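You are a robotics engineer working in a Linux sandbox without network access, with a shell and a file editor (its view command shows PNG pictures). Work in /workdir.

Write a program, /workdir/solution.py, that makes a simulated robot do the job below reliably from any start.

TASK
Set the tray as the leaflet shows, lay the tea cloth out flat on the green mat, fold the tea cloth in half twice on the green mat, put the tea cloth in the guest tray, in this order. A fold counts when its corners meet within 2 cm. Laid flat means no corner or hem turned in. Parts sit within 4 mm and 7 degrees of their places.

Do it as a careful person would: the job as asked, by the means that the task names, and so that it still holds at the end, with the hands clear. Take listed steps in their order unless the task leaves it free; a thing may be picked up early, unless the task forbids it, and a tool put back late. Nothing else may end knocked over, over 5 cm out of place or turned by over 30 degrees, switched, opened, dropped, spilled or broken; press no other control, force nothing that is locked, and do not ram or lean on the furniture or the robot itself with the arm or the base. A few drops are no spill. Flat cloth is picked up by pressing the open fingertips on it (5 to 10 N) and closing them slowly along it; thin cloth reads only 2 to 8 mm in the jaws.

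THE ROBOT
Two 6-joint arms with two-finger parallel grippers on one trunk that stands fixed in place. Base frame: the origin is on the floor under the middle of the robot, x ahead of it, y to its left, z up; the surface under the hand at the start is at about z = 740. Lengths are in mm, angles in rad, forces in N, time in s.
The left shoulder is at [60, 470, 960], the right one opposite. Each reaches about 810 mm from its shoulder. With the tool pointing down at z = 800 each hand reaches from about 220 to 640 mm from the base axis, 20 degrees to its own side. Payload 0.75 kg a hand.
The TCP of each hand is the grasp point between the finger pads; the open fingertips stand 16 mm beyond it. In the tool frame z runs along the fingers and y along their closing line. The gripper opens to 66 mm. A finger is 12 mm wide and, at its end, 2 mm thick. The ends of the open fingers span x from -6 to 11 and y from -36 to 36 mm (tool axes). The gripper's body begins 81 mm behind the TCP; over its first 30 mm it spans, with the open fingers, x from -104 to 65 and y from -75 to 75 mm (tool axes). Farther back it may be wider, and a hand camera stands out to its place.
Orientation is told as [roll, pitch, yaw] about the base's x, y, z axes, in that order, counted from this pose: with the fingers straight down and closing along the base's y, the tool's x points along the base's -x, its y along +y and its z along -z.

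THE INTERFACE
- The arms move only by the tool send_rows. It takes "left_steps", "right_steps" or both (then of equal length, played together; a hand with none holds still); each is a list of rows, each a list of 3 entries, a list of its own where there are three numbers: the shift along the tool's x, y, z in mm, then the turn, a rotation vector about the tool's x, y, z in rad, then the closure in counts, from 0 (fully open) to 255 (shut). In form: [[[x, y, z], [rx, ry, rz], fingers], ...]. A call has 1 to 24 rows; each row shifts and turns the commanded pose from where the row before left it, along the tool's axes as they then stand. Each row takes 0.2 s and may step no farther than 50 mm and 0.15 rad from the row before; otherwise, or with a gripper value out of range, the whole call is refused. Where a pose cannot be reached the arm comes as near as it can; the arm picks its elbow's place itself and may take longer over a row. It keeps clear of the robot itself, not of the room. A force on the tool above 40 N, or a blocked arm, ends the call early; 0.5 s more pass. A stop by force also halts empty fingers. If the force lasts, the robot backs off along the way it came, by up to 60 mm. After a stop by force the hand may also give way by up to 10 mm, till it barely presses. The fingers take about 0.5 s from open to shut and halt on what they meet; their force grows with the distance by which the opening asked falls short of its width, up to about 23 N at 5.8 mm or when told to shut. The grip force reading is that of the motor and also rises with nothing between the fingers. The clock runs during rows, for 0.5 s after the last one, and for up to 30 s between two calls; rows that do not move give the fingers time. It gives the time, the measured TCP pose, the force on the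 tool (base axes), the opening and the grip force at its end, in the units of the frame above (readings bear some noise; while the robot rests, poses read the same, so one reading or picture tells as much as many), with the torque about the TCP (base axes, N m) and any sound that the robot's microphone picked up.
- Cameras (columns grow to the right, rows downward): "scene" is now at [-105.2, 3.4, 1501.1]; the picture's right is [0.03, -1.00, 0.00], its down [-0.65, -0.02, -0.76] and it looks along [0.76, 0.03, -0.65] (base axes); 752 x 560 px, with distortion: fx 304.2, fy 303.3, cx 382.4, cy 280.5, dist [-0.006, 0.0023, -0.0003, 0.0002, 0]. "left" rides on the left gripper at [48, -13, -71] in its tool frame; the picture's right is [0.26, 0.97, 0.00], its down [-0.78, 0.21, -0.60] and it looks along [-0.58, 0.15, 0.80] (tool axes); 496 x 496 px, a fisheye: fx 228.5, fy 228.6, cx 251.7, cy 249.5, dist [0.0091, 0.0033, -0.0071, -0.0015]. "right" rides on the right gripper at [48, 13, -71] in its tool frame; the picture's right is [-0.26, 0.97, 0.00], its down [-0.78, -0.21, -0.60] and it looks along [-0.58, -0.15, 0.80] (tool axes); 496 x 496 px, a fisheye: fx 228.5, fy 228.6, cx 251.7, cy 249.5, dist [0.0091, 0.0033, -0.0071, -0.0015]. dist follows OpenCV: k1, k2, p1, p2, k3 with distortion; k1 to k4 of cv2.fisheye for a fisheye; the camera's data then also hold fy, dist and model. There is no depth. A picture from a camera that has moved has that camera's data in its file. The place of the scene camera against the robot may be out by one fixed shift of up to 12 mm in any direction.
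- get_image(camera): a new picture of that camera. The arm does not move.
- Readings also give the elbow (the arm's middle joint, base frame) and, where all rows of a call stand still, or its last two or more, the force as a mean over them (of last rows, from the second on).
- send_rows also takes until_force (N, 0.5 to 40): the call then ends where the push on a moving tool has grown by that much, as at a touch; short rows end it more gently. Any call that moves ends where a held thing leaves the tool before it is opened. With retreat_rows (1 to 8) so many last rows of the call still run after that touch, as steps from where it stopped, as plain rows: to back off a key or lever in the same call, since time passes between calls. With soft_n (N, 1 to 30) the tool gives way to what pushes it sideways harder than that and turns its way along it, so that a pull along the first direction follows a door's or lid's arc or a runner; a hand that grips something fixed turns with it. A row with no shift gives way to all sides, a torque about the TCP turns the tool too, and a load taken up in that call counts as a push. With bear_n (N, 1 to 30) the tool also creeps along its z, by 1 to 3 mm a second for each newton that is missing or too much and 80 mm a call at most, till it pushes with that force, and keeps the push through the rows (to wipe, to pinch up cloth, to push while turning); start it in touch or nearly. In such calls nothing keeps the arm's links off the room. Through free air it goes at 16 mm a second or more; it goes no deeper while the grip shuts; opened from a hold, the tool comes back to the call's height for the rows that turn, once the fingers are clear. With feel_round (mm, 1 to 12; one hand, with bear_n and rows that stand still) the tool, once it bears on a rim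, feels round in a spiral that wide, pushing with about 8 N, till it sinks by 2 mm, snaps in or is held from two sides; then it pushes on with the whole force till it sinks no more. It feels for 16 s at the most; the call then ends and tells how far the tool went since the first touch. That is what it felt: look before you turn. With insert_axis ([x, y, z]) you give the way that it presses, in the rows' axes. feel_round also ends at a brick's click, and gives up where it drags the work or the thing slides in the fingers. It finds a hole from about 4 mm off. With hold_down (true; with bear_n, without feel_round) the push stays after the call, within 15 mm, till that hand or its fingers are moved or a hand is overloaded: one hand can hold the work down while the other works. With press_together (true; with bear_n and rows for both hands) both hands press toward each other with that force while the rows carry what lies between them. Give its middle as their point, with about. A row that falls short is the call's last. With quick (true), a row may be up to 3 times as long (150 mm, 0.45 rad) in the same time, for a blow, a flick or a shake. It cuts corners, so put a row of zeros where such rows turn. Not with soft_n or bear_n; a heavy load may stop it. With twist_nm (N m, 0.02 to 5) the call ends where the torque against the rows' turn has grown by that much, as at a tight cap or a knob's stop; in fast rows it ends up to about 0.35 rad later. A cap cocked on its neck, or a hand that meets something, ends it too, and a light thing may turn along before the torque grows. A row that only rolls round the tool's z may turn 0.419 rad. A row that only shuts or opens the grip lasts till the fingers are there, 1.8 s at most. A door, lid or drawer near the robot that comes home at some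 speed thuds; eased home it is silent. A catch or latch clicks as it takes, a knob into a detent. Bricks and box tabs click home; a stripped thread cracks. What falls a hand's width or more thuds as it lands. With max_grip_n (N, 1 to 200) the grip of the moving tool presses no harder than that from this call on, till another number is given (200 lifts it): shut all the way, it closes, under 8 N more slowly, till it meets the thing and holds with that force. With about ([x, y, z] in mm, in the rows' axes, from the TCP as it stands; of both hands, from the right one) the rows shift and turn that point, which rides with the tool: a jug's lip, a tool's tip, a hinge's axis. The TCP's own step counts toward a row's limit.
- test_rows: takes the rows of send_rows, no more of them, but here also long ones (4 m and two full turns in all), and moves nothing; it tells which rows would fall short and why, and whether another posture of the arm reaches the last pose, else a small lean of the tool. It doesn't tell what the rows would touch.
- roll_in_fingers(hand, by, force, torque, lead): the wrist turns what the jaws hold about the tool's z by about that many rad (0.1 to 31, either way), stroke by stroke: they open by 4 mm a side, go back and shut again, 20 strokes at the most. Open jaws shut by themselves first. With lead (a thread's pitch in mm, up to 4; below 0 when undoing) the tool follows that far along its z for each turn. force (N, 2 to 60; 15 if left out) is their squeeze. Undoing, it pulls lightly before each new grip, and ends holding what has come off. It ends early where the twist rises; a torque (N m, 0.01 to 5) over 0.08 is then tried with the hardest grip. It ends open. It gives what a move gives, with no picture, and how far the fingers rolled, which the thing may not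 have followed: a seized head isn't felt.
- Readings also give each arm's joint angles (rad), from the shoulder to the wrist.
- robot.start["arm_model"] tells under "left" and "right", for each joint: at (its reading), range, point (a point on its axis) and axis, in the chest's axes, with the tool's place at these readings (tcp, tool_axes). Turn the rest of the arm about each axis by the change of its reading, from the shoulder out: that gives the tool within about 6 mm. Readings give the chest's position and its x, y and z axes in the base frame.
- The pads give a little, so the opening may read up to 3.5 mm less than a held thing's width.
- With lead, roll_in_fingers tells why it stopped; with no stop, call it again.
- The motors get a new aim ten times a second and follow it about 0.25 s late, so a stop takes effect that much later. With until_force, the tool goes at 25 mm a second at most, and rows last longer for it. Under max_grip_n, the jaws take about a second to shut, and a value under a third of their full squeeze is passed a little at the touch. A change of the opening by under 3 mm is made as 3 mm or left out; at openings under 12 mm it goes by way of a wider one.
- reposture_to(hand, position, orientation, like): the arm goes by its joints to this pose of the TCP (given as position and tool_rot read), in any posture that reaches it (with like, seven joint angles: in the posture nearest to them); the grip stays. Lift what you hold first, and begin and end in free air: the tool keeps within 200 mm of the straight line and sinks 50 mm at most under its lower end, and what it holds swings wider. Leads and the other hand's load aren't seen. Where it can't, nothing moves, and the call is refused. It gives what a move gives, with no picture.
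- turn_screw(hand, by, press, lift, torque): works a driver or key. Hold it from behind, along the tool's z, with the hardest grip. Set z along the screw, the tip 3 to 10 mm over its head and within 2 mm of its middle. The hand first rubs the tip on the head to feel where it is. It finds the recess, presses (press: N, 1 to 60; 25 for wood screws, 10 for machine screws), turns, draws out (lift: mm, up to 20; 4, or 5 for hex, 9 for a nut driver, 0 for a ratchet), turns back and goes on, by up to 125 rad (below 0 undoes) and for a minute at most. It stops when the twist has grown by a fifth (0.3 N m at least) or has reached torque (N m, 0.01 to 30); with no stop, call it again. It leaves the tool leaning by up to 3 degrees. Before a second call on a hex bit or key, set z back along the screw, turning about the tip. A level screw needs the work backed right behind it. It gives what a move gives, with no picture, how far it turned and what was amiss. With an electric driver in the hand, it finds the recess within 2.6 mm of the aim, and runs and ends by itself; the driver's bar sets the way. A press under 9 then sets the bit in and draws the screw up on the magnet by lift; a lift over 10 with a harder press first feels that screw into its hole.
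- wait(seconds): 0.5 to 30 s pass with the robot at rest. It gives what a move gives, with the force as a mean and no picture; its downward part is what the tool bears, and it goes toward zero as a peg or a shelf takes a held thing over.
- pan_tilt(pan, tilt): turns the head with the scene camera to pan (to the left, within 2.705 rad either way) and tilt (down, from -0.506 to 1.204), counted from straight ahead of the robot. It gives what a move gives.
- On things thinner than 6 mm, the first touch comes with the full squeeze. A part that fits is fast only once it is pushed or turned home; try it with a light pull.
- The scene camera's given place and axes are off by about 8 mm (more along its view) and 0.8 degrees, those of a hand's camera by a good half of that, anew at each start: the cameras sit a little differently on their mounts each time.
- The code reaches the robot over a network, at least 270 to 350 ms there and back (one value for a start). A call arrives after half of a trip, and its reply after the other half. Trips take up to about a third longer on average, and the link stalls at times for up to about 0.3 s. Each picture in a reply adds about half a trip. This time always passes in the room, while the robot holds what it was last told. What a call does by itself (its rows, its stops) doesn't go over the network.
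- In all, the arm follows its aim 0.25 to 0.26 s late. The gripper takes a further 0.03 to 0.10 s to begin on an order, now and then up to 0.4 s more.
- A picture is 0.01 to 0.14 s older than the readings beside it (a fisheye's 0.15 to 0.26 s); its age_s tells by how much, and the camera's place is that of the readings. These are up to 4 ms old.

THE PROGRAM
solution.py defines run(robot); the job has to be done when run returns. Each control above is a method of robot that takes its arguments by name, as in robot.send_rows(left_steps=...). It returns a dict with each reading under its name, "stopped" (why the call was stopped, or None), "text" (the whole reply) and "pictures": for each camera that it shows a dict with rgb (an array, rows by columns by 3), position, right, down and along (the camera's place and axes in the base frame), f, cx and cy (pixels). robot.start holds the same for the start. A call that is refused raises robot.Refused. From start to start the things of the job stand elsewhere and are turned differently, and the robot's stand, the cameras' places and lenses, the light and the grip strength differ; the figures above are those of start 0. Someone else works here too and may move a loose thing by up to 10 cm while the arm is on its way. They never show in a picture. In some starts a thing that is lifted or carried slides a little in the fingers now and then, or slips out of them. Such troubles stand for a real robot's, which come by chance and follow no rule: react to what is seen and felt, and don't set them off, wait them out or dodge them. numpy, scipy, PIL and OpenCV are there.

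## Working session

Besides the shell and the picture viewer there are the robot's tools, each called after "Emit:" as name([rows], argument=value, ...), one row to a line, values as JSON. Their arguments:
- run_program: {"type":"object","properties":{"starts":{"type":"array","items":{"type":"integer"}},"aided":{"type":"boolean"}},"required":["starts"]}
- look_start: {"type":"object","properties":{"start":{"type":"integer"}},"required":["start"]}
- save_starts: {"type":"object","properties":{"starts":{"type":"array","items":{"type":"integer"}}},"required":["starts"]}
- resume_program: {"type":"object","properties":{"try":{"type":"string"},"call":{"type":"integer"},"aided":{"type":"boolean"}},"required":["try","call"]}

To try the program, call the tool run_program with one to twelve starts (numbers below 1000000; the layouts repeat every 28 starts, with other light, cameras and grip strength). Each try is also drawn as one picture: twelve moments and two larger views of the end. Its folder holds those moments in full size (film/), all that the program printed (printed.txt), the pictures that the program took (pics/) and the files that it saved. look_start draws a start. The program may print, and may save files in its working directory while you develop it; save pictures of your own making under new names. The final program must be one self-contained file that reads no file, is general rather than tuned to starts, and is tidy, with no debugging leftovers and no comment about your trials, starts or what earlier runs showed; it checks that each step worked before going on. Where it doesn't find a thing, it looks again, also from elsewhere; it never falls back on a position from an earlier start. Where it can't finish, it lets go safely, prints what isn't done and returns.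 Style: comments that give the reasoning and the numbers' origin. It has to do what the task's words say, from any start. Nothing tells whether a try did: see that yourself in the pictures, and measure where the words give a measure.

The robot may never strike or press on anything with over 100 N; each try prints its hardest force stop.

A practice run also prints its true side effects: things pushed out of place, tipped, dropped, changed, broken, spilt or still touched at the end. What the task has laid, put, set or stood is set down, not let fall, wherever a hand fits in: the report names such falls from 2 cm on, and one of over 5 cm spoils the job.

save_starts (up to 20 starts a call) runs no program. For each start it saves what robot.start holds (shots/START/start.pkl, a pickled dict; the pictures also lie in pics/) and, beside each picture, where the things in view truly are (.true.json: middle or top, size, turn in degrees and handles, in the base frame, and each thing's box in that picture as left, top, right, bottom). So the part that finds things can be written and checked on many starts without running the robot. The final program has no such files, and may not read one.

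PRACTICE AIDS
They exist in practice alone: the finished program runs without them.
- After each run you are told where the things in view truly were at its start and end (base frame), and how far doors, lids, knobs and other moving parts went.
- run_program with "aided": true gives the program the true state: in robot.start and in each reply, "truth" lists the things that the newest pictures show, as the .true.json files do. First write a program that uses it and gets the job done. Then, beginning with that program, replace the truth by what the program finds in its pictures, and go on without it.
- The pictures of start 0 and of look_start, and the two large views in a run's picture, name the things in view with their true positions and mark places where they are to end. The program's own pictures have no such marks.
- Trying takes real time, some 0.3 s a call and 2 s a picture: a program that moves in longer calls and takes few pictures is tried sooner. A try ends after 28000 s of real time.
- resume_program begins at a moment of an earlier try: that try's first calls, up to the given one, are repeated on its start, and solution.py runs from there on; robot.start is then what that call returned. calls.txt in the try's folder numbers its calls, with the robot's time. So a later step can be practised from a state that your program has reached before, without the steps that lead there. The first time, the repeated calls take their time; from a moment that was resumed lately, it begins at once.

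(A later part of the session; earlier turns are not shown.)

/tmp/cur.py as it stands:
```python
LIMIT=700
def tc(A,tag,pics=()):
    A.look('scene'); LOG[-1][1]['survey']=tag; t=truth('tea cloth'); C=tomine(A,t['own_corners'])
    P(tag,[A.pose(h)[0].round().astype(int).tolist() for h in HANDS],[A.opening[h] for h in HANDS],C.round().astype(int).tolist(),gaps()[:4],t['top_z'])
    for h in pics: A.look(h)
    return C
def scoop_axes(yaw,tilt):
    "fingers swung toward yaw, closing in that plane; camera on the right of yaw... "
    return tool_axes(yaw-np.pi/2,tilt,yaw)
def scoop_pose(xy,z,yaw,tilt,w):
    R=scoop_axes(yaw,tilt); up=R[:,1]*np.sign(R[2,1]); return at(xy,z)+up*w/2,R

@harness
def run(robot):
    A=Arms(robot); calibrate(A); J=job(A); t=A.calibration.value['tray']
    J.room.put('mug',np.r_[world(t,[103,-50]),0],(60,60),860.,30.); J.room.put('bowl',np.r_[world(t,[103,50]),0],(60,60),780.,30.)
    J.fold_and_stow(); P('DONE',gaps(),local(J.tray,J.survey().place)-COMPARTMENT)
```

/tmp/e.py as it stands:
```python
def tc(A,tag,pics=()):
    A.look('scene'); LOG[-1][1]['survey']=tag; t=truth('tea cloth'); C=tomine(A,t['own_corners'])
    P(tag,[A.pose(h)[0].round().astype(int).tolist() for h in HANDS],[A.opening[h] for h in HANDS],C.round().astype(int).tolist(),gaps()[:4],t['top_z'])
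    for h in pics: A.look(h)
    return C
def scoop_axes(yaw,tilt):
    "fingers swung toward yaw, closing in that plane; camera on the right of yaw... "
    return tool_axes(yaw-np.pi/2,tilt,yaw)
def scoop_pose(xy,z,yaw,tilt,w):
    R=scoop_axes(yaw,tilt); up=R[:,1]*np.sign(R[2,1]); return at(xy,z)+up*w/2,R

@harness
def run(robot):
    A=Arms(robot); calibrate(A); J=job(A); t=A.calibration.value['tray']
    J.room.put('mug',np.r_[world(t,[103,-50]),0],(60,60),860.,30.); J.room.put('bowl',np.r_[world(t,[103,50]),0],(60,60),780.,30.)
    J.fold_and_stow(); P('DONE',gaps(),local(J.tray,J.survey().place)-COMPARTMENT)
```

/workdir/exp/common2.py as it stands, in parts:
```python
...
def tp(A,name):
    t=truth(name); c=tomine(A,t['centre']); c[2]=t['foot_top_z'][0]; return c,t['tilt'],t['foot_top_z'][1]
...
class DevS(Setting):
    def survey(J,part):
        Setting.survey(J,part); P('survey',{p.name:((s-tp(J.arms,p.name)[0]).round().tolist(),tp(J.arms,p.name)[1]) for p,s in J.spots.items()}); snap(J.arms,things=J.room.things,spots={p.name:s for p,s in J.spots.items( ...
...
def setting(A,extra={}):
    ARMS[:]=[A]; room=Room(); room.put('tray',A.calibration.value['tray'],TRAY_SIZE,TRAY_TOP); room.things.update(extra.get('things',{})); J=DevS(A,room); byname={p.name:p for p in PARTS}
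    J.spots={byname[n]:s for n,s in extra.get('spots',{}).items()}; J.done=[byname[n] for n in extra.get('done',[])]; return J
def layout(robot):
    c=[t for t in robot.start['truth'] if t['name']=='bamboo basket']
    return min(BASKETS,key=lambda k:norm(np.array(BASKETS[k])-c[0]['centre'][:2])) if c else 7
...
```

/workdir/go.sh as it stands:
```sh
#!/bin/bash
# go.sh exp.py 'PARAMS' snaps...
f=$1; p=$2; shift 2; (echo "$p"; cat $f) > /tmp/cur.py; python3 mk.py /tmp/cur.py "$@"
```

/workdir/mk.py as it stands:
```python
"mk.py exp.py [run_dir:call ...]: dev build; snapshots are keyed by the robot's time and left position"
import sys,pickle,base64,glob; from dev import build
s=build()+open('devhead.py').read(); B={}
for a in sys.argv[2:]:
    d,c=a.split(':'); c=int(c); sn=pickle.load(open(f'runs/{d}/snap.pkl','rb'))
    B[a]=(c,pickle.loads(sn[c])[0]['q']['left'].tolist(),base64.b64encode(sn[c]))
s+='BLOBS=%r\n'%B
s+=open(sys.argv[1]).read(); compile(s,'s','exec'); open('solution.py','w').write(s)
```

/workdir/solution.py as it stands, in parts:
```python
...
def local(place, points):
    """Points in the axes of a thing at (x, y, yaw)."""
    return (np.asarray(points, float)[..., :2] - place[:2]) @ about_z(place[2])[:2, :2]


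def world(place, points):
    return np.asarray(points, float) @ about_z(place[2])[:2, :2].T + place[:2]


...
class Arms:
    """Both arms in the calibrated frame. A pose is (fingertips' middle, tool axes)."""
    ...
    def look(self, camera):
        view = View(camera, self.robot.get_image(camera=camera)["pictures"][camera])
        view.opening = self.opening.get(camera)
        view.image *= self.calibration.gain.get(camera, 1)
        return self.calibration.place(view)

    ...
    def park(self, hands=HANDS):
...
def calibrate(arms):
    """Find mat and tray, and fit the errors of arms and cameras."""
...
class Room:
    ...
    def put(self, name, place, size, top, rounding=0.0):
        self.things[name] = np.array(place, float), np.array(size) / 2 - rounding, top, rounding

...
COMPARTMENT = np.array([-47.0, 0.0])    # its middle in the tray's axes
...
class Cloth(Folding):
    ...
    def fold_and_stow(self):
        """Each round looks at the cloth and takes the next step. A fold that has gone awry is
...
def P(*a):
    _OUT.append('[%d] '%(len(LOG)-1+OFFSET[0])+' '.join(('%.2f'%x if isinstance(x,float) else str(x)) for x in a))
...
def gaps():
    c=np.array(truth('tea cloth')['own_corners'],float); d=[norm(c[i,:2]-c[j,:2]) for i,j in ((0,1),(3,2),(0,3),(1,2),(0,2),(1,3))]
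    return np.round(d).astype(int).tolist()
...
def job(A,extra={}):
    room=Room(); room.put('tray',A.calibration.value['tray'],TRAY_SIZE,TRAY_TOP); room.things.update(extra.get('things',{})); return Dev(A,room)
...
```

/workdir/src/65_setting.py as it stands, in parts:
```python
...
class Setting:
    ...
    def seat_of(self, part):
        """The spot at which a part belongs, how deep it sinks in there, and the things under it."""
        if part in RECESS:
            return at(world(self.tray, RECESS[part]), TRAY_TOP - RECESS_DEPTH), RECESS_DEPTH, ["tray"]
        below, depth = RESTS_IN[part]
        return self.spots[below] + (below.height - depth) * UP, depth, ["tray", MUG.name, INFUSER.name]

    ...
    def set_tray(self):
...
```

```bash
cd /workdir && cat src/82_spreading.py src/86_cloth.py devhead.py
```

```text
class Spreading(ClothHands):
    """Gets the cloth out of its basket and flat on the mat. Each round looks at how it lies
    and does the one thing that helps most."""

    def spread(self):
        """Returns the flat cloth's outline."""
        tried, strokes, lack = [], 0, np.inf
        for _ in range(36):
            shape = self.survey()
            corners = shape.square()
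            try:
                if corners:
                    before, lack = lack, self.lack_of(shape, corners)
                    if lack < 1:
                        return shape
                    # Strokes take out ripples. If they no longer help, a hem is tucked in.
                    strokes += 1 if lack < 0.8 * before else 2
                    if strokes < 9 and self.smooth(shape, corners, tried):
                        continue
                strokes, lack = 0, np.inf
                on_basket = (self.room.beside("basket", shape.outline) < 8).mean()
                pair = None if on_basket > 0.3 else self.best_pair(shape, tried, hems_only=on_basket > 0.03)
                if pair:
                    self.hang_and_lay(*pair)
                elif on_basket > 0.85:
                    self.out_of_basket(shape, tried)
                else:
                    self.draw_out(shape, tried, on_basket > 0.03)
            except Trouble as trouble:
                self.recover(trouble)
        raise Trouble("the tea cloth would not lie flat")

    def recover(self, trouble):
        """After a slip or a stop: set down what is still held, and free the hands."""
        print("trying again:", trouble)
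        poses = {hand: self.arms.pose(hand) for hand in HANDS if self.holds(hand)}
        if len(poses) == 2 or any(point[2] > TABLE + 60 for point, _ in poses.values()):
            with suppress(Trouble):
                self.set_down(poses)
        with suppress(Trouble):
            self.let_go(HANDS)

    def set_down(self, poses):
        """Lower what the hands hold as far as there is room, drawing it toward the mat's middle."""
        middle = np.mean([point for point, _ in poses.values()], 0)
        aside = np.array([self.mat[0] - 60, np.mean(self.free_width())]) - middle[:2]
        for height in np.arange(TABLE + 14, middle[2], 15.0):
            for share in (1.0, 0.5, 0.0):
                low = {hand: self.arms.swung(hand, at(point[:2] + share * aside, height),
                                             tool_axes(yaw_of(axes), CORNER_TILT), most=0.8)
                       for hand, (point, axes) in poses.items()}
                if all(self.fits(hand, pose, 32.0) for hand, pose in low.items()):
                    with suppress(Crowded):
                        return self.arms.move(low, 14)

    @staticmethod
    def repeats(tried, points):
        """How often these spots have been tried already."""
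        return sum(np.shape(old) == np.shape(points) and norm(old - points).max() < 20 for old in tried)

    # ---- onto the mat

    def out_of_basket(self, shape, tried):
        """Draw the cloth onto the mat by the smoother of its two corners on that side."""
        hand = "left"
        over = self.arms.reaching(hand, at(shape.place[:2], BASKET_FLOOR + 5))
        shape = over and self.close_up({hand: over}, 190.0, 340.0)[hand]
        if shape is None:
            raise Trouble("the tea cloth was not found in its basket")
        options = []
        box = rectangle(shape.place, shape.size)
        for corner, before, after in zip(box, np.roll(box, 1, 0), np.roll(box, -1, 0)):
            inward = unit(unit(before - corner) + unit(after - corner))
            spot = corner + 57 * inward
            # Blue hardly tells the stripes from the ground, so its changes are the shadows of folds.
            patch = corner + 45 * inward + np.mgrid[-12:13:2, -12:13:2].reshape(2, -1).T
            rough = np.log(shape.view.colours(at(patch, shape.z))[:, 2] + 5).std()
            # Facing outward, the hand can tilt toward the mat later.
            pose = at(spot, BASKET_FLOOR), tool_axes(bearing(-inward))
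            if self.arms.reaches(hand, pose):
                options.append((rough + (inward[1] < 0) + 2 * self.repeats(tried, spot), pose, inward))
        if not options:
            raise Trouble("the basket is out of reach")
        _, pose, inward = min(options, key=lambda option: option[0])
        tried.append(pose[0][:2])
        if self.pinch({hand: pose}, WIDE_GRIP - 4, lift=45.0):
            raise Trouble("the tea cloth could not be pinched in its basket")
        self.drag(hand, self.mat[:2] + [-20, -20], inward)

    def drag(self, hand, goal, inward):
        """Draw a held corner to goal, or as far as the hand reaches, with the cloth trailing."""
        point, axes = self.arms.pose(hand)
        way = goal - point[:2]
        axes = tool_axes(yaw_of(axes) + np.clip(wrap(bearing(-way) - bearing(inward)), -1.2, 1.2))
        for share in np.arange(1, 0.1, -0.05):
            end = point[:2] + share * way
            path = [self.arms.swung(hand, at(xy, z), axes)
                    for xy, z in ((end - 0.3 * share * way, max(point[2], TABLE + 15)), (end, TABLE + 12))]
            if all(path) and self.touching(hand, end, yaw_of(axes), 50.0):
                self.arms.move({hand: path}, 12)
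                return self.unpinch([hand], 50.0)
        raise Trouble("there is no room to draw the tea cloth out")

    def draw_out(self, shape, tried, from_basket):
        """Draw the cloth by one corner: away from the basket, or else toward the mat's far or near side."""
        options = []
        for corner in shape.corners:
            if from_basket:
                goal = self.mat[:2] + [40, -165]
            else:
                goal = np.array([self.mat[0] + 150 * np.sign(self.mat[0] - shape.place[0]), np.mean(self.free_width())])
            for hand in HANDS:
                for pose in self.corner_poses(hand, shape, corner)[:1]:
                    behind = (shape.place[:2] - corner.tip) @ unit(goal - shape.place[:2])
                    cost = behind + 40 * corner.angle + 0.3 * norm(goal - SHOULDER[hand][:2])
                    options.append((cost + 100 * self.repeats(tried, corner.tip), hand, corner, pose, goal))
        if not options:
            raise Trouble("no corner of the tea cloth is within reach")
        _, hand, corner, pose, goal = min(options, key=lambda option: option[0])
        tried.append(corner.tip)
        self.pinch_corners({hand: corner}, {hand: pose})
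        self.drag(hand, goal, corner.inward)

    # ---- opening it by its own weight

    def best_pair(self, shape, tried, hems_only):
        """The two corners most likely to be the ends of one hem, by hand; the pinches there;
        whether the cloth then trails away from the robot; and whether a hem was seen."""
        options = []
        for first in shape.corners:
            for second in shape.corners:
                line = first.tip - second.tip
                # Going counter-clockwise from first to second, the bulk of the cloth lies to the left.
                if norm(line) < 140 or (shape.outline.mean(0) - first.tip) @ left_of(line) > 0:
                    continue
                hem = shape.hem(first, second)
                merit = sum(abs(c.striped) + (0.85 < c.angle < 1.7) - (c.angle > 2) for c in (first, second))
                # Corners farther apart than a hem is long are the ends of a diagonal.
                merit += 1.5 * hem + (norm(line) / CLOTH if norm(line) < CLOTH + 12 else -3)
                merit -= 1.5 * self.repeats(tried, np.array([first.tip, second.tip]))
                for away in (True, False):
                    across = unit(line)[1] * (1 if away else -1)
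                    if across > -0.3 and (hem or not hems_only):
                        options.append((merit + 0.8 * away + 0.3 * across, first, second, away, hem))
        for _, first, second, away, hem in sorted(options, key=lambda option: -option[0])[:12]:
            corners = dict(zip(HANDS, (first, second) if away else (second, first)))
            lefts, rights = (self.corner_poses(hand, shape, corners[hand]) for hand in HANDS)
            for i, j in sorted(np.ndindex(len(lefts), len(rights)), key=sum):
                poses = {"left": lefts[i], "right": rights[j]}
                if hands_apart([lefts[i], rights[j]]) > 15 \
                        and self.hanging_route(Pair(self.arms, self.room, poses, upright=True), away, hem):
                    tried.append(np.array([first.tip, second.tip]))
                    return corners, poses, away, hem
        return None

    def hanging_route(self, pair, away, hem):
        """The stations up into the air and those down onto the mat, or None if out of reach.
        The cloth is laid the way round that it was picked up; otherwise the held hem tucks in."""
        low, high = self.free_width()
        y = np.clip(0.0, *sorted([min(low + 185, (low + high) / 2), max(high - 185, (low + high) / 2)]))
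        turned = wrap(np.pi / 2 - pair.start[3])
        # The pinches sit 27 mm from the hem and gather 40 mm more; an unknown hold may hang longer.
        length = CLOTH - 67 if hem else CLOTH - 30
        way = 1 if away else -1
        end = pair.station([self.mat[0] - 130 * way, y], TABLE + 12, turned)
        for ahead in np.arange(190.0, 90.0, -15.0):
            start = pair.station([self.mat[0] + ahead * way, y], TABLE + length + 60, turned)
            up = rising(pair.start, np.r_[(start[:2] + end[:2]) / 2, start[2:]])
            down = np.r_[[start], laying(start, end, length)]
            clear = self.room.beside("leaflet", start[:2] + np.array([[0, -150], [0, 150]])).min() > 15
            if clear and pair.paths(np.r_[up, down]):
                return up, down
        return None

    def hang_and_lay(self, corners, poses, away, hem):
        """Lift the cloth by two corners, so that it falls open, and lay it down again."""
        insets = self.pinch_corners(corners, poses)
        pair = Pair(self.arms, self.room, {hand: self.arms.pose(hand) for hand in HANDS}, upright=True)
        route = self.hanging_route(pair, away, hem)
        if route is None:
            raise Trouble("the tea cloth can't be lifted from where it is held")
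        up, down = route
        pair.go(up, STEADY)
        # Each pinch has gathered the hem as far as its inner fingertip.
        taut = CLOTH - (sum(insets.values()) + CORNER_GRIP) / np.sqrt(2) if hem else 340.0
        if taut > pair.start[4] + 5:
            pair.go([np.r_[up[-1, :4], taut]], 5, until_force=7.0)
            down[:, 4] = norm(self.arms.pose("left")[0] - self.arms.pose("right")[0])
        pair.go(down[:2], 14)
        self.arms.grip(HANDS, [0] * 4)      # the swinging dies away
        pair.go(down[2:], 12)
        self.unpinch(HANDS, 50.0)

    # ---- smoothing

    def goal_of(self, tips):
        """The place nearest to the present one at which the whole square is on the mat."""
        place = square_place(tips)
        low, high = self.free_width()
        most = np.clip((high - low - CLOTH - 16) / CLOTH, 0.0, 0.12)
        yaw = self.mat[2] + np.clip(place[2] - self.mat[2], -most, most)
        half = CLOTH / 2 * (1 + abs(yaw - self.mat[2])) + 14
        room = max(MAT_SIZE[0] / 2 - half, 0), max((high - low) / 2 - half, 0)
        middle = np.array([self.mat[0], (low + high) / 2])
        return np.r_[middle + np.clip(place[:2] - middle, np.negative(room), room), yaw]

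    def lack_of(self, shape, corners):
        """Below 1 if the cloth lies flat on the mat. Flat, the outline measures 97 % of the
        square, and its tips come within 8 mm of the square's; a turned-in hem takes 7 % or more."""
        tips = np.array([corner.tip for corner in corners])
        askew = norm(tips - rectangle(square_place(tips), (CLOTH, CLOTH))).max()
        astray = norm(rectangle(square_place(tips), (CLOTH, CLOTH)) - rectangle(self.goal_of(tips), (CLOTH, CLOTH))).max()
        return max(askew / 9, astray / 11, (0.97 - shape.area / CLOTH ** 2) / 0.025)

    def smooth(self, shape, corners, tried):
        """Stroke two corners outward to where they belong. Returns whether that could be done."""
        tips = np.array([corner.tip for corner in corners])
        goal = self.goal_of(tips)
        shift = goal[:2] - tips.mean(0)
        outward = unit(rectangle(goal, (1, 1)) - goal[:2])
        ways = rectangle(goal, (CLOTH, CLOTH)) - tips
        # Cloth can be pulled but not pushed, and the soft joints give 4 mm.
        ways += outward * (4 + np.maximum(-(ways * outward).sum(1, keepdims=True), 0))
        starts = np.array([shape.inside(tip, -way, 20.0) for tip, way in zip(tips, outward)])
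        options = []
        for left, right in ((3, 1), (2, 0), (3, 0), (2, 1)):
            diagonal = abs(left - right) == 2
            merit = norm(ways[[left, right]]).sum() * (1 if diagonal else 0.7)
            options.append((merit, {"left": (starts[left], ways[left]), "right": (starts[right], ways[right])}))
        if norm(shift) > 20:
            # It has to move as a whole: by the middle of the hem that goes ahead.
            middles = (tips + np.roll(tips, -1, 0)) / 2
            middle = middles[np.argmax(middles @ shift)]
            start = shape.inside(middle, unit(tips.mean(0) - middle), 20.0)
            options += [(3 * norm(shift) + SIDE[hand] * start[1] / 100, {hand: (start, 1.1 * shift)}) for hand in HANDS]
        for _, strokes in sorted(options, key=lambda option: -option[0]):
            paths = {hand: self.stroking(hand, [start, start + way]) for hand, (start, way) in strokes.items()}
            if all(paths.values()):
                self.stroke(paths)
                return True
        return False


# ------------------------------------------------- the cloth from start to end

PACKET_GRIP = 52.0


class Cloth(Folding):

    def packet(self, shape, yaw):
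        """The place of a cloth that lies neatly folded twice, turned by about yaw; else None."""
        place = np.r_[shape.place[:2], yaw + wrap(shape.place[2] - yaw, np.pi / 2)]
        self.measured = shape.size, shape.area / HALF ** 2
        return place if (abs(shape.size - 157) < 20).all() and shape.area > 0.85 * HALF ** 2 else None

    def in_tray(self, shape):
        return (abs(local(self.tray, shape.outline) - COMPARTMENT) < COMPARTMENT_SIZE / 2 + 4).all()

    def into_tray(self, place):
        """Pinch the middle of the first crease, which closes all four layers, and draw the packet
        into the tray with that side ahead."""
        arms, out, yaw = self.arms, heading(place[2]), place[2] - np.pi / 2
        middle = world(place, [-HALF / 2, 0])
        pose = self.touching("right", middle + 16 * out, yaw, PACKET_GRIP, -0.2)
        near = pose and self.close_up({"right": pose}, 70.0, 180.0)["right"]
        pose = near and self.touching("right", near.inside(middle, out, 16), yaw, PACKET_GRIP, -0.2)
        if not pose:
            raise Trouble("there is no room to pinch the folded cloth")
        if self.pinch({"right": pose}, PACKET_GRIP, 25.0) or arms.opening["right"] < 2:
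            raise Trouble("the folded cloth could not be pinched")
        start, box = pose[0][:2], np.r_[world(self.tray, COMPARTMENT), self.tray[2]]
        turned = wrap(box[2] - yaw - 1) + 1

        def station(xy, height, share, lean):
            axes = turn(at(lean * heading(box[2]), 0.0)) @ tool_axes(yaw + share * turned, -0.2 * (1 - share))
            pose = arms.swung("right", at(xy, TABLE + height), axes)
            if not self.fits("right", pose, 14.0):
                raise Trouble("the way into the tray is not free")
            return pose

        before = world(box, [0, 140])
        arms.move({"right": [station(start + share * (before - start), height, turning, lean)
                             for share, height, turning, lean in CARRY]
                   + [station(world(box, [0, y]), height, 1, lean) for y, height, lean in STOW]}, 10)
        self.slip_off(["right"])
        return box[2] + np.pi / 2

    def fold_and_stow(self):
        """Each round looks at the cloth and takes the next step. A fold that has gone awry is
        opened again by laying the cloth out anew."""
        folds, yaw = 0, 0.0
        for _ in range(ROUNDS):
            try:
                shape = self.survey()
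                packet = self.packet(shape, yaw) if folds == 2 else None
                strip = self.strip(shape) if folds else None
                if packet is not None and self.in_tray(shape):
                    return
                if packet is not None:
                    yaw = self.into_tray(packet)
                elif strip is None:
                    folds = 0
                    shape = self.spread()
                    folds = 1
                    self.first_fold(shape)
                elif self.can_pick(strip):
                    yaw = self.second_fold(strip)[2]
                    folds = 2
                else:
                    self.slide_for_pick(strip)
            except Trouble as trouble:
                self.recover(trouble)
        raise Trouble("the tea cloth is not folded and in the tray")


ROUNDS = 16
CARRY = ((0.3, 35, 0.4, 0.0), (0.65, 45, 0.8, 0.2), (1.0, 55, 1.0, 0.45))
STOW = ((60, 60, 0.6), (-10, 45, 0.72), (-52, 24, 0.72))

# ---- dev harness
import pickle as _pk, sys as _sys, time as _time, traceback as _tb, base64 as _b64
np.set_printoptions(precision=1,suppress=True,linewidth=220)
LOG=[]; _OUT=[]
def P(*a):
    _OUT.append('[%d] '%(len(LOG)-1+OFFSET[0])+' '.join(('%.2f'%x if isinstance(x,float) else str(x)) for x in a))
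OFFSET=[0]
class Rec:
    def __init__(s,robot): s._r=robot; s.start=robot.start; s.Refused=robot.Refused; LOG.append(('start',None,robot.start))
    def __getattr__(s,n):
        def f(**k):
            r=getattr(s._r,n)(**k); LOG.append((n,k,r))
            if r.get('stopped'): P('STOP',r['stopped'][:110])
            for l in r['text'].split('\n'):
                if 'reach' in l or 'sound' in l or 'short' in l: P('TEXT',l[:160])
            return r
        return f
def truth(name,arms=None):
    for n,k,r in LOG[::-1]:
        for t in r.get('truth') or []:
            if t['name']==name: return t
def tomine(arms,p):
    m=np.array(truth('green mat')['top'],float); p=np.array(p,float)
    return at(world(arms.calibration.value['mat'],p[...,:2]-m[:2]),p[...,2])
SNAP={}
def snap(arms,**extra):
    d={k:v for k,v in arms.__dict__.items() if k not in('robot','reply','calibration')}
    SNAP[len(LOG)-1+OFFSET[0]]=_pk.dumps((d,arms.calibration.value,dict(extra,gain=arms.calibration.gain))); P('SNAP')
def restore(robot,blob):
    d,v,extra=_pk.loads(_b64.b64decode(blob)); a=Arms.__new__(Arms); a.__dict__.update(d); a.robot=robot
    a.calibration=Calibration(v['mat'],v['tray']); a.calibration.value=v; a.calibration.gain=extra.get('gain',{}); return a,extra
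def harness(f):
    def go(robot):
        t=_time.time()
        try: f(Rec(robot))
        except Exception: P(_tb.format_exc())
        finally:
            P('real',_time.time()-t); open('out.txt','w').write('\n'.join(_OUT)+'\n'); _pk.dump(LOG,open('log.pkl','wb')); _pk.dump(SNAP,open('snap.pkl','wb'))
    return go
def cl(A,tag=''):
    A.look('scene'); t=truth('tea cloth'); P('CLOTH',tag,np.array(t['own_corners']).astype(int).tolist(),t['lies_open'],t['top_z'],{k:v for k,v in t.items() if k not in('name','centre','corners','top_z','own_corners','lies_open')}); return tomine(A,t['own_corners'])
def err(A,h,pose,tag=''): p,R=A.pose(h); P(tag,h,'err',p-pose[0],np.degrees(turn_of(R@pose[1].T)),'F',A.force[h],'w',A.opening[h],A.reply[h+'_grasp_force'],A.reply['time'])

def resume(robot):
    "the snapshot whose left joints are those of robot.start"
    st=robot.start
    if 'left_position' not in st: st=robot.wait(seconds=0.5); OFFSET[1:]=[1]
    a=Arms.__new__(Arms); a.q={}; a.opening={}; a.force={}; a._read(st)
    k=min(BLOBS,key=lambda k:abs(np.array(BLOBS[k][1])-a.q['left']).max()); OFFSET[0]=BLOBS[k][0]; P('RESUME',k)
    A,extra=restore(robot,BLOBS[k][2]); A._read(st); return A,extra
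def sides_of(c): c=np.array(c,float)[:,:2]; return norm(c-np.roll(c,-1,0)).round().astype(int).tolist()
def gaps():
    c=np.array(truth('tea cloth')['own_corners'],float); d=[norm(c[i,:2]-c[j,:2]) for i,j in ((0,1),(3,2),(0,3),(1,2),(0,2),(1,3))]
    return np.round(d).astype(int).tolist()
def traced(name):
    def f(self,*a,**k):
        P('>',name,*[x for x in a if isinstance(x,(bool,str,Trouble,np.bool_))],*[{h:c.tip.round().tolist() for h,c in x.items()} for x in a if isinstance(x,dict) and isinstance(list(x.values())[0],Corner)],*([{h:(p[0][0][:2].round().tolist(),(p[-1][0]-p[0][0])[:2].round().tolist()) for h,p in a[0].items()}] if name=='stroke' else []))
        self.last=name; return getattr(Cloth,name)(self,*a,**k)
    return f
class Dev(Cloth):
    last='in'
    def survey(J):
        s=Cloth.survey(J); t=truth('tea cloth'); LOG[-1][1]['survey']=J.last[:6]; c=s.square()
        P('SURVEY',J.last,'t',int(J.arms.reply['time']),'area %.2f'%(s.area/9e4),'lack %.1f'%J.lack_of(s,c) if c else 'box %d %d'%tuple(s.size),t['lies_open'],t['top_z'],np.array(t['own_corners']).astype(int).tolist(),gaps()); snap(J.arms,things=J.room.things)
        if J.arms.reply['time']>globals().get('LIMIT',1e9): raise TimeoutError
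        return s
    def bear_down(J,poses,force):
        r=Cloth.bear_down(J,poses,force); A=J.arms
        if J.last[:6] in('first_','second','into_t','out_of'):
            P('press',*[(h[0],'x %.1f y %.1f z %.1f roll %.1f tilt %.0f F %.0f up %.0f'%(*((A.pose(h)[0]-p)@R)[:2],(A.pose(h)[0]-p)[2],np.degrees(A.pose(h)[1][2,1]),np.degrees(np.arccos(-R[2,2])),A.force[h][2],r[h])) for h,(p,R) in poses.items()])
        return r
    def pinch(J,poses,opening,*a,**k):
        if J.last[:6]=='first_':
            C=tomine(J.arms,truth('tea cloth')['own_corners']); P('aim off',[round(float((C[np.argsort(norm(C-p))[:2]].mean(0)-p)@R[:,1]),1) for p,R in poses.values()])
        r=Cloth.pinch(J,poses,opening,*a,**k); P('pinched',[J.arms.opening[h] for h in poses]); return r
    def strip(J,shape):
        J.measured=None; r=Cloth.strip(J,shape); P('strip',r,J.measured); return r
    def packet(J,shape,yaw):
        J.measured=None; r=Cloth.packet(J,shape,yaw); P('packet',r,J.measured); return r
    def pick_end(J,place):
        r=Cloth.pick_end(J,place); C=st(J.arms,'picked'); p,R=J.arms.pose('right'); h=np.argsort(norm(C-p))[:2]; P('tilt',r,'in hand',((C[h]-p)@R).round().tolist()); return r
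    def see_foot(J,goal):
        r=Cloth.see_foot(J,goal); LOG[-1][1]['survey']='foot'; C=tomine(J.arms,truth('tea cloth')['own_corners']); P('foot goal',goal,'seen',r,'%.2f'%r[2],'true',C.round().astype(int).tolist(),gaps()[:4]); return r
    def see_corners(J,view,foot):
        r=Cloth.see_corners(view,foot); LOG[-1][1]['survey']='corners'; C=tomine(J.arms,truth('tea cloth')['own_corners']); P('corners seen',r.round().tolist(),'true',C.round().astype(int).tolist(),gaps()[:4]); return r
for n in ('recover','out_of_basket','draw_out','hang_and_lay','stroke','first_fold','second_fold','into_tray'): setattr(Dev,n,traced(n))
def job(A,extra={}):
    room=Room(); room.put('tray',A.calibration.value['tray'],TRAY_SIZE,TRAY_TOP); room.things.update(extra.get('things',{})); return Dev(A,room)
print=P
def st(A,tag,pics=False):
    A.look('scene'); LOG[-1][1]['survey']=tag; t=truth('tea cloth'); c=tomine(A,t['own_corners']); ps=[A.pose(h)[0] for h in HANDS]
    P(tag,'tips',np.round(ps).astype(int).tolist(),'w',[A.opening[h] for h in HANDS],'C',c.round().astype(int).tolist(),gaps()[:4],t['top_z'])
    if pics: A.look('left'); A.look('right')
    return c
```

```bash
cd /workdir && cat src/84_folding.py
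```

```text
# ----------------------------------------------------------------- folding
# A strip's or a packet's place has its x from the first crease to the hems. The crease
# lies toward the robot, so the strip runs from right to left.

HALF = CLOTH / 2
LOWEST_LEAN = 0.73      # leaning further, a gripper's body would meet the table
FOLD_GRIP = 49.0        # the cloth buckles in steps of a sixth of 100 mm; this takes three of them
FOLD_HANG = HALF - 16   # what hangs below the fingertips from a pinched fold line
FOLD_INSET = 17.0       # from an edge to the middle of the 12 mm wide fingertips
CREASE_GRIP = 40.0      # one finger on the mat, the other two steps into the cloth
SCOOP_GRIP = 44.0
END_SPAN = 110.0        # between the hands at the strip's end
END_HANG = CLOTH - 28   # what hangs below them
END_TAB = np.array([-25.0, 24.0])       # the right hand's fingertips from the corners that it lays down


def outline_of(place, size):
    """Points round a rectangle."""
    corners = rectangle(place, size)
    return np.linspace(corners, np.roll(corners, -1, 0), 6, endpoint=False).reshape(-1, 2)


def scooping(xy, height, yaw, opening):
    """The right hand leaning low along a strip, with its lower fingertip at xy and that height."""
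    axes = about_z(yaw) @ tool_axes(0.0, LOWEST_LEAN, np.pi / 2)
    return at(xy, TABLE + height) + upper(axes) * opening / 2, axes


def on_crease(yaw, tilt, lean):
    """The left hand's axes astride a crease: tilted along it, and leaning back out of the other's way."""
    return about_z(yaw) @ about_y(-lean) @ tool_axes(-np.pi / 2, tilt)


class Folding(Spreading):

    # ---- the first fold
    # Carried corner to corner, so stiff a cloth buckles into a Z. So the hands pinch the fold line
    # itself and lift it: both halves then hang side by side, equally long, and are laid down together.

    def first_fold(self, shape):
        across = heading(shape.place[2])
        # The scene camera looks from this side, so the cloth's ripples show its outline 3 mm too far.
        right, left = shape.halving(across, (FOLD_INSET, FOLD_INSET)) - 3 * across
        poses = {"left": self.touching("left", left, bearing(right - left), FOLD_GRIP),
                 "right": self.touching("right", right, bearing(left - right), FOLD_GRIP)}
        if not all(poses.values()):
            raise Trouble("there is no room to pinch the fold line")
        if self.pinch(poses, FOLD_GRIP):
            raise Trouble("the fold line could not be pinched")
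        pair = Pair(self.arms, self.room, poses)
        pair.start[4] += TAUT
        turned = wrap(self.mat[2] + np.pi / 2 - pair.start[3])
        low, high = self.free_width()
        # Leaning hands clear the robot's deck from x = 335 on.
        crease = np.array([max(335.0, self.mat[0] - MAT_SIZE[0] / 2 + 25),
                           np.clip(15.0, *sorted([min(low + HALF + 12, (low + high) / 2),
                                                  max(high - HALF - 12, (low + high) / 2)]))])

        def station(ahead, height):
            return pair.station(crease + ahead * heading(self.mat[2]), TABLE + height, turned)

        # Straight up first, so that both halves are drawn in alike. Then the hands lean back,
        # and the crease comes down flat instead of standing up between the fingers.
        lifted = [pair.station(pair.start[:2], TABLE + height) for height in (80, 165)]
        pair.go(lifted + [station(FOLD_HANG + 50, 165), station(FOLD_HANG + 50, 175)], 12, (0, 0, 0.6, 1.3))
        self.arms.grip(HANDS, [0] * 3)
        # The lower half lags behind by the bend under the fingers; a low drag draws it level.
        down = np.r_[laying(station(FOLD_HANG + 50, 0), station(30, 18), FOLD_HANG - 6), [station(22, 9), station(0, 8)]]
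        pair.go(down, 10, np.interp(down[:, 2] - TABLE, (18, 60, 150), (LOWEST_LEAN, 1.0, 1.3)))
        self.slip_off(HANDS)

    def strip(self, shape):
        """The place of a cloth that lies neatly folded once; else None."""
        place = shape.place + [0, 0, 0 if shape.size[0] < shape.size[1] else -np.pi / 2]
        place[2] = wrap(place[2] + 0.5, np.pi) - 0.5
        corners = [shape.nearest(point, 25) for point in rectangle(place, (HALF, CLOTH))]
        if not all(corners):
            return None
        # Hems that miss each other by 20 mm make the strip 20 mm longer or 10 mm wider.
        tips = local(place, [corner.tip for corner in corners])
        widths, lengths = tips[[1, 2], 0] - tips[[0, 3], 0], tips[[3, 2], 1] - tips[[0, 1], 1]
        self.measured = widths, lengths
        return place if (abs(widths - 149) < 13).all() and (abs(lengths - 300) < 17).all() else None

    # ---- the second fold
    # Two layers can't be pinched evenly from above. So the left hand lifts the crease's right end,
    # the right hand slides a finger under the corners there, and both lift the strip. They lay its
    # free end down and bring the held end back onto it; that way neither hand has to turn over.

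    def crease_pose(self, end, yaw, depth=11.0):
        """The left hand's pinch at a crease's right end, and its tilt; None if out of reach."""
        for inset in (10.0, 20.0, 30.0):
            pose = self.touching("left", world(np.r_[end, yaw], [depth, inset]), yaw - np.pi / 2, CREASE_GRIP, 0.4)
            if pose:
                return pose, np.arcsin(-pose[1][2, 0])
        return None

    def lifted(self, pinch, tilt, yaw):
        """Where the left hand raises the crease's end to, so that the strip's end slopes down to the corners."""
        return [self.arms.swung("left", pinch[0] + about_z(yaw) @ way,
                                on_crease(yaw, tilt + 0.0025 * way[2], 0.003 * way[2]))
                for way in ([8, 8, 40], [25, 20, 100])]

    @staticmethod
    def scoop_path(corner, holder, yaw):
        """The right hand's way under the sloping end: in where that is high, then along it to the corners."""
        along = unit(holder[:2] - 10 * left_of(heading(yaw)) - corner)
        return [scooping(corner + a * along - depth * left_of(along), height, yaw, SCOOP_GRIP)
                for a, depth, height in SCOOP]

    def can_pick(self, place):
        """Whether the hands can take the right end of a strip that lies there."""
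        end, corner = rectangle(place, (HALF, CLOTH))[:2]
        found = self.crease_pose(end, place[2])
        holder = found and self.lifted(*found, place[2])[-1]
        if not holder:
            return False
        path = self.scoop_path(world(np.r_[corner, place[2]], [-21, -9]), holder[0], place[2])
        return all(self.fits("right", pose, SCOOP_GRIP) and hands_apart([holder, pose]) > 0 for pose in path)

    def slide_for_pick(self, place):
        """Stroke the strip, with a hand on each end, to the nearest place where it can be picked."""
        def way(goal):
            return norm(rectangle(goal, (HALF, CLOTH)) - rectangle(place, (HALF, CLOTH))).max()

        goals = [np.r_[self.mat[:2] + [x, y], yaw] for x in range(-120, 81, 10) for y in range(-80, 81, 10)
                 for yaw in np.arange(-1.6, 0.31, 0.1)]
        # It arrives some 6 mm off. Where the mat is narrow, a corner may lie beside it for this while.
        for least in (5, -15, -40):
            room = [goal for goal in goals if self.margin(outline_of(goal, (HALF, CLOTH))) > least
                    and self.room.distance(at(outline_of(goal, (HALF, CLOTH)), TABLE), ["deck"]) > 5]
            for goal in sorted(room, key=way):
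                if all(self.can_pick(goal + off) for off in ([0, 0, 0], [6, -6, 0])):
                    places = np.linspace(place, goal, 5)
                    paths = {hand: self.stroking(hand, [world(p, [-10, SIDE[hand] * (HALF - 35)]) for p in places])
                             for hand in HANDS}
                    if all(paths.values()):
                        return self.stroke(paths)
        raise Trouble("the mat leaves no place for the second fold within reach")

    def pick_end(self, place):
        """Take the strip's right end with both hands. Returns the left hand's tilt."""
        arms, yaw = self.arms, place[2]
        out, along = heading(yaw), left_of(heading(yaw))
        end, corner = rectangle(place, (HALF, CLOTH))[:2]
        for depth in DEPTHS:
            near = self.close_up({"left": self.crease_pose(end, yaw)[0]}, 70.0, 180.0)["left"]
            found = near and self.crease_pose(near.outmost(-out - along, end, 30), yaw, depth)
            if not found:
                raise Trouble("the end of the crease is not where it was")
            pinch, tilt = found
            self.come_over({"left": (pinch[0] + 30 * UP, pinch[1])}, CREASE_GRIP)
            self.bear_down({"left": pinch}, 4.0)
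            arms.glide(["left"], np.linspace(CREASE_GRIP, 14, 6)[1:])
            arms.grip(["left"], [0, 0])
            # A thick bunch holds more of the upper layer than of the lower, and would skew them.
            if 0.6 < arms.opening["left"] < 6.5:
                break
            self.unpinch(["left"], CREASE_GRIP)
        else:
            raise Trouble("the crease could not be pinched")
        self.come_over({"right": scooping(corner - 45 * out - 55 * along, 40, yaw, SCOOP_GRIP)}, SCOOP_GRIP)
        arms.move({"left": self.lifted(pinch, tilt, yaw)}, SLOW)
        if not self.holds("left"):
            raise Trouble("the crease could not be pinched")
        arms.grip(["right"], [SCOOP_GRIP])
        corner = corner - 21 * out - 9 * along      # the lift draws it in
        near = Shape.seen(arms.look("right"), corner, 160.0, TABLE + 3, 0.5, 500)
        if near is None:
            raise Trouble("the strip's corners are not to be seen")
        self.corner = corner = near.outmost(0.5 * out - along, corner, 50)
        path = self.scoop_path(corner, arms.pose("left")[0], yaw)
        if not all(self.fits("right", pose, SCOOP_GRIP) for pose in path):
            raise Trouble("there is no room under the strip's end")
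        arms.move({"right": path}, SLOW)
        # The lower finger stays where it is while the jaws shut.
        point, axes = path[-1]
        arms.move({"right": (point - upper(axes) * (SCOOP_GRIP - 12) / 2, axes)}, 4, opening=(SCOOP_GRIP, 12.0))
        arms.grip(["right"], [0, 0])
        return tilt

    def end_poses(self, stations, tilt):
        """Both hands at the strip's end; None if they don't fit. A station is the right hand's x, y and
        height, the strip's yaw, and how far (0 to 1) the strip has turned from level to hanging."""
        paths = {hand: [] for hand in HANDS}
        for x, y, height, yaw, hang in stations:
            point = np.array([x, y, TABLE + height])
            # The left hand holds 12 mm nearer to the end, and turns with the crease.
            beside = about_z(yaw) @ [-END_SPAN, -12 * np.cos(hang * np.pi / 2), 12 * np.sin(hang * np.pi / 2)]
            poses = [self.arms.swung("left", point + beside, on_crease(yaw, tilt + 0.9 * hang, 0.15 * (1 - hang))),
                     self.arms.swung("right", point, scooping(point, 0, yaw, 0)[1])]
            if not all(poses) or hands_apart(poses) < 0 or min(self.room.clearance(pose, 0.0) for pose in poses) < 3:
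                return None
            for hand, pose in zip(HANDS, poses):
                paths[hand].append(pose)
        return paths

    def carry_end(self, stations, tilt, speed):
        paths = self.end_poses(stations, tilt)
        if paths is None:
            raise Trouble("the hands can't reach where the strip has to go")
        self.arms.move(paths, speed)

    @staticmethod
    def laying_foot(foot, aside):
        """Stations from the hang until half of the strip lies with its free corners at the place foot.
        The layer that touches first would slide out past the other; a brush that goes aside, toward
        the hems, holds it back."""
        ways = [(-38 - aside, -91, END_HANG + 15), (-38 - 0.7 * aside, -66, END_HANG - 6), (-38, -15, END_HANG - 20),
                (-33, 55, 0.82 * END_HANG), (-38, 109, 0.69 * END_HANG), (-38, 164, 140)]
        return [(*world(foot, way[:2]), way[2], foot[2], 1.0) for way in ways]

    @staticmethod
    def folding_back(foot, shares):
        """Stations on the quarter circle that brings the held corners onto those at foot."""
        return [(*world(foot, [END_TAB[0], HALF - (HALF - END_TAB[1]) * np.sin(share * np.pi / 2)]),
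                 12 + 123 * np.cos(share * np.pi / 2), foot[2], 1 - share) for share in shares]

    def foot_place(self, tilt):
        """Where to lay the free corners: on the mat, and with every station within reach."""
        feet = [np.r_[self.mat[:2] + [x, y], yaw] for x in range(-30, 161, 15) for y in range(-155, 41, 10)
                for yaw in np.arange(-1.2, 0.61, 0.15)]
        for foot in sorted(feet, key=lambda foot: norm(foot[:2] - [485, -100]) + 200 * abs(foot[2])):
            packet = np.r_[world(foot, [-HALF / 2, HALF / 2]), foot[2]]
            leaving = scooping(world(foot, END_TAB + [60, 0]), 12, foot[2], 14.0)
            if self.margin(outline_of(packet, (HALF + 10, HALF + 10))) > 12 and self.fits("right", leaving, 14.0) and self.end_poses(
                    self.laying_foot(foot, 70.0) + self.folding_back(foot + [10, 0, 0], (0.5, 1)), tilt):
                return foot
        raise Trouble("the mat leaves no place for the second fold within reach")

    def second_fold(self, place):
        arms = self.arms
        tilt = self.pick_end(place)
        goal = self.foot_place(tilt)
        start = np.r_[arms.pose("right")[0][:2], place[2]]
        self.carry_end([(*world(start, way[:2]), way[2], place[2], hang) for *way, hang in
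                        ((25, 0, 70, 0.3), (35, 0, 140, 0.7), (35, 15, 220, 1), (35, 35, END_HANG + 25, 1))], tilt, 12)
        # One layer reads about 1 mm, two read over 2.
        if arms.opening["right"] < 1.6:
            raise Trouble("the right hand has not got both corners")
        for aside in ASIDE:
            stations = self.laying_foot(goal, aside)
            self.carry_end([np.add(stations[0], [0, 30, 15, 0, 0]), stations[0]], tilt, 16)
            arms.grip(HANDS, [0] * 4)       # the swinging dies away
            self.carry_end(stations[1:], tilt, 12)
            foot = self.see_foot(goal)
            self.carry_end(self.folding_back(foot, (0, 0.22, 0.44)), tilt, SLOW)
            arms.grip(HANDS, [0])
            corners = self.see_corners(arms.look("right"), foot)
            if norm(corners[0] - corners[1]) < 17 or aside == ASIDE[-1]:
                break
            self.carry_end([np.add(station, [0, 0, 15, 0, 0]) for station in stations[:1:-1]], tilt, 16)
        foot[:2] = corners.mean(0)
        self.carry_end(self.folding_back(foot, (0.6, 0.78, 0.89, 1)), tilt, SLOW)
        # Drawn out backward, the lower finger would drag the upper half along. Sideways it
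        # can't, because the left hand still holds the crease.
        point, axes = arms.pose("right")
        arms.move({"right": (point + 7 * upper(axes), axes)}, 4, opening=14.0)
        arms.grip(["right"], [14.0])
        arms.shift(["right"], lambda axes: [about_z(foot[2]) @ way for way in ([25, 0, 0], [48, -8, 0], [48, -40, 40])], SLOW)
        self.let_go(["left"])
        return foot

    def see_foot(self, goal):
        """The place of the strip's free corners, from the scene camera."""
        shape = Shape.seen(self.arms.look("scene"), world(goal, [-HALF / 2, 0]), 320.0, least_area=3000)
        if shape is None:
            raise Trouble("the strip's free end is not to be seen")
        out, along = heading(goal[2]), left_of(heading(goal[2]))
        end, corner = (shape.outmost(s * out - along, world(goal, [(s - 1) * HALF / 2, 0]), 80) for s in (-1, 1))
        if abs(norm(corner - end) - HALF) > 30:
            raise Trouble("the strip's free end does not lie flat")
        return np.r_[corner, bearing(corner - end)]

    @staticmethod
    def see_corners(view, foot):
        """The two outermost corners of those near the place foot: toward the hems, and toward the end."""
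        shape = Shape.seen(view, foot[:2], 120.0, TABLE + 3, 0.4, 300)
        if shape is None:
            raise Trouble("the corners are not to be seen")
        out, along = heading(foot[2]), left_of(heading(foot[2]))
        return np.array([shape.outmost(way, foot[:2], 36) for way in (out - 0.3 * along, 0.3 * out - along)])


TAUT = 0.0
ASIDE = (55.0, 70.0, 71.0)
SCOOP = ((38, -18, 16), (38, -6, 4), (38, 18, 3), (25, 18, 4))
DEPTHS = (11.0, 7.0, 14.0)
```

```bash
cd /workdir && cat > exp/e62.py <<'EOF'

@harness
def run(robot):
    lay=layout(robot); A=Arms(robot); calibrate(A); P('layout',lay,'t',A.reply['time'])
    if lay in (0,3,10,11,15,23):
        J=setting(A); J.set_tray(); A.park(); A.look('scene')
        P('DONE',A.reply['time'],{p.name:((tp(A,p.name)[0]-J.seat_of(p)[0]).round(1).tolist(),tp(A,p.name)[1]) for p in PARTS}); return
    J=job(A); t=A.calibration.value['tray']
    J.room.put('mug',np.r_[world(t,[103,-50]),0],(60,60),860.,30.); J.room.put('bowl',np.r_[world(t,[103,50]),0],(60,60),780.,30.)
    J.fold_and_stow(); P('DONE',gaps(),local(J.tray,J.survey().place)-COMPARTMENT)
EOF
(cat exp/common2.py exp/e62.py) > /tmp/e.py; ./go.sh /tmp/e.py 'LIMIT=400' 2>&1; python3 -c "import ast;ast.parse(open('solution.py').read())"
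```

```text
(no output)
```

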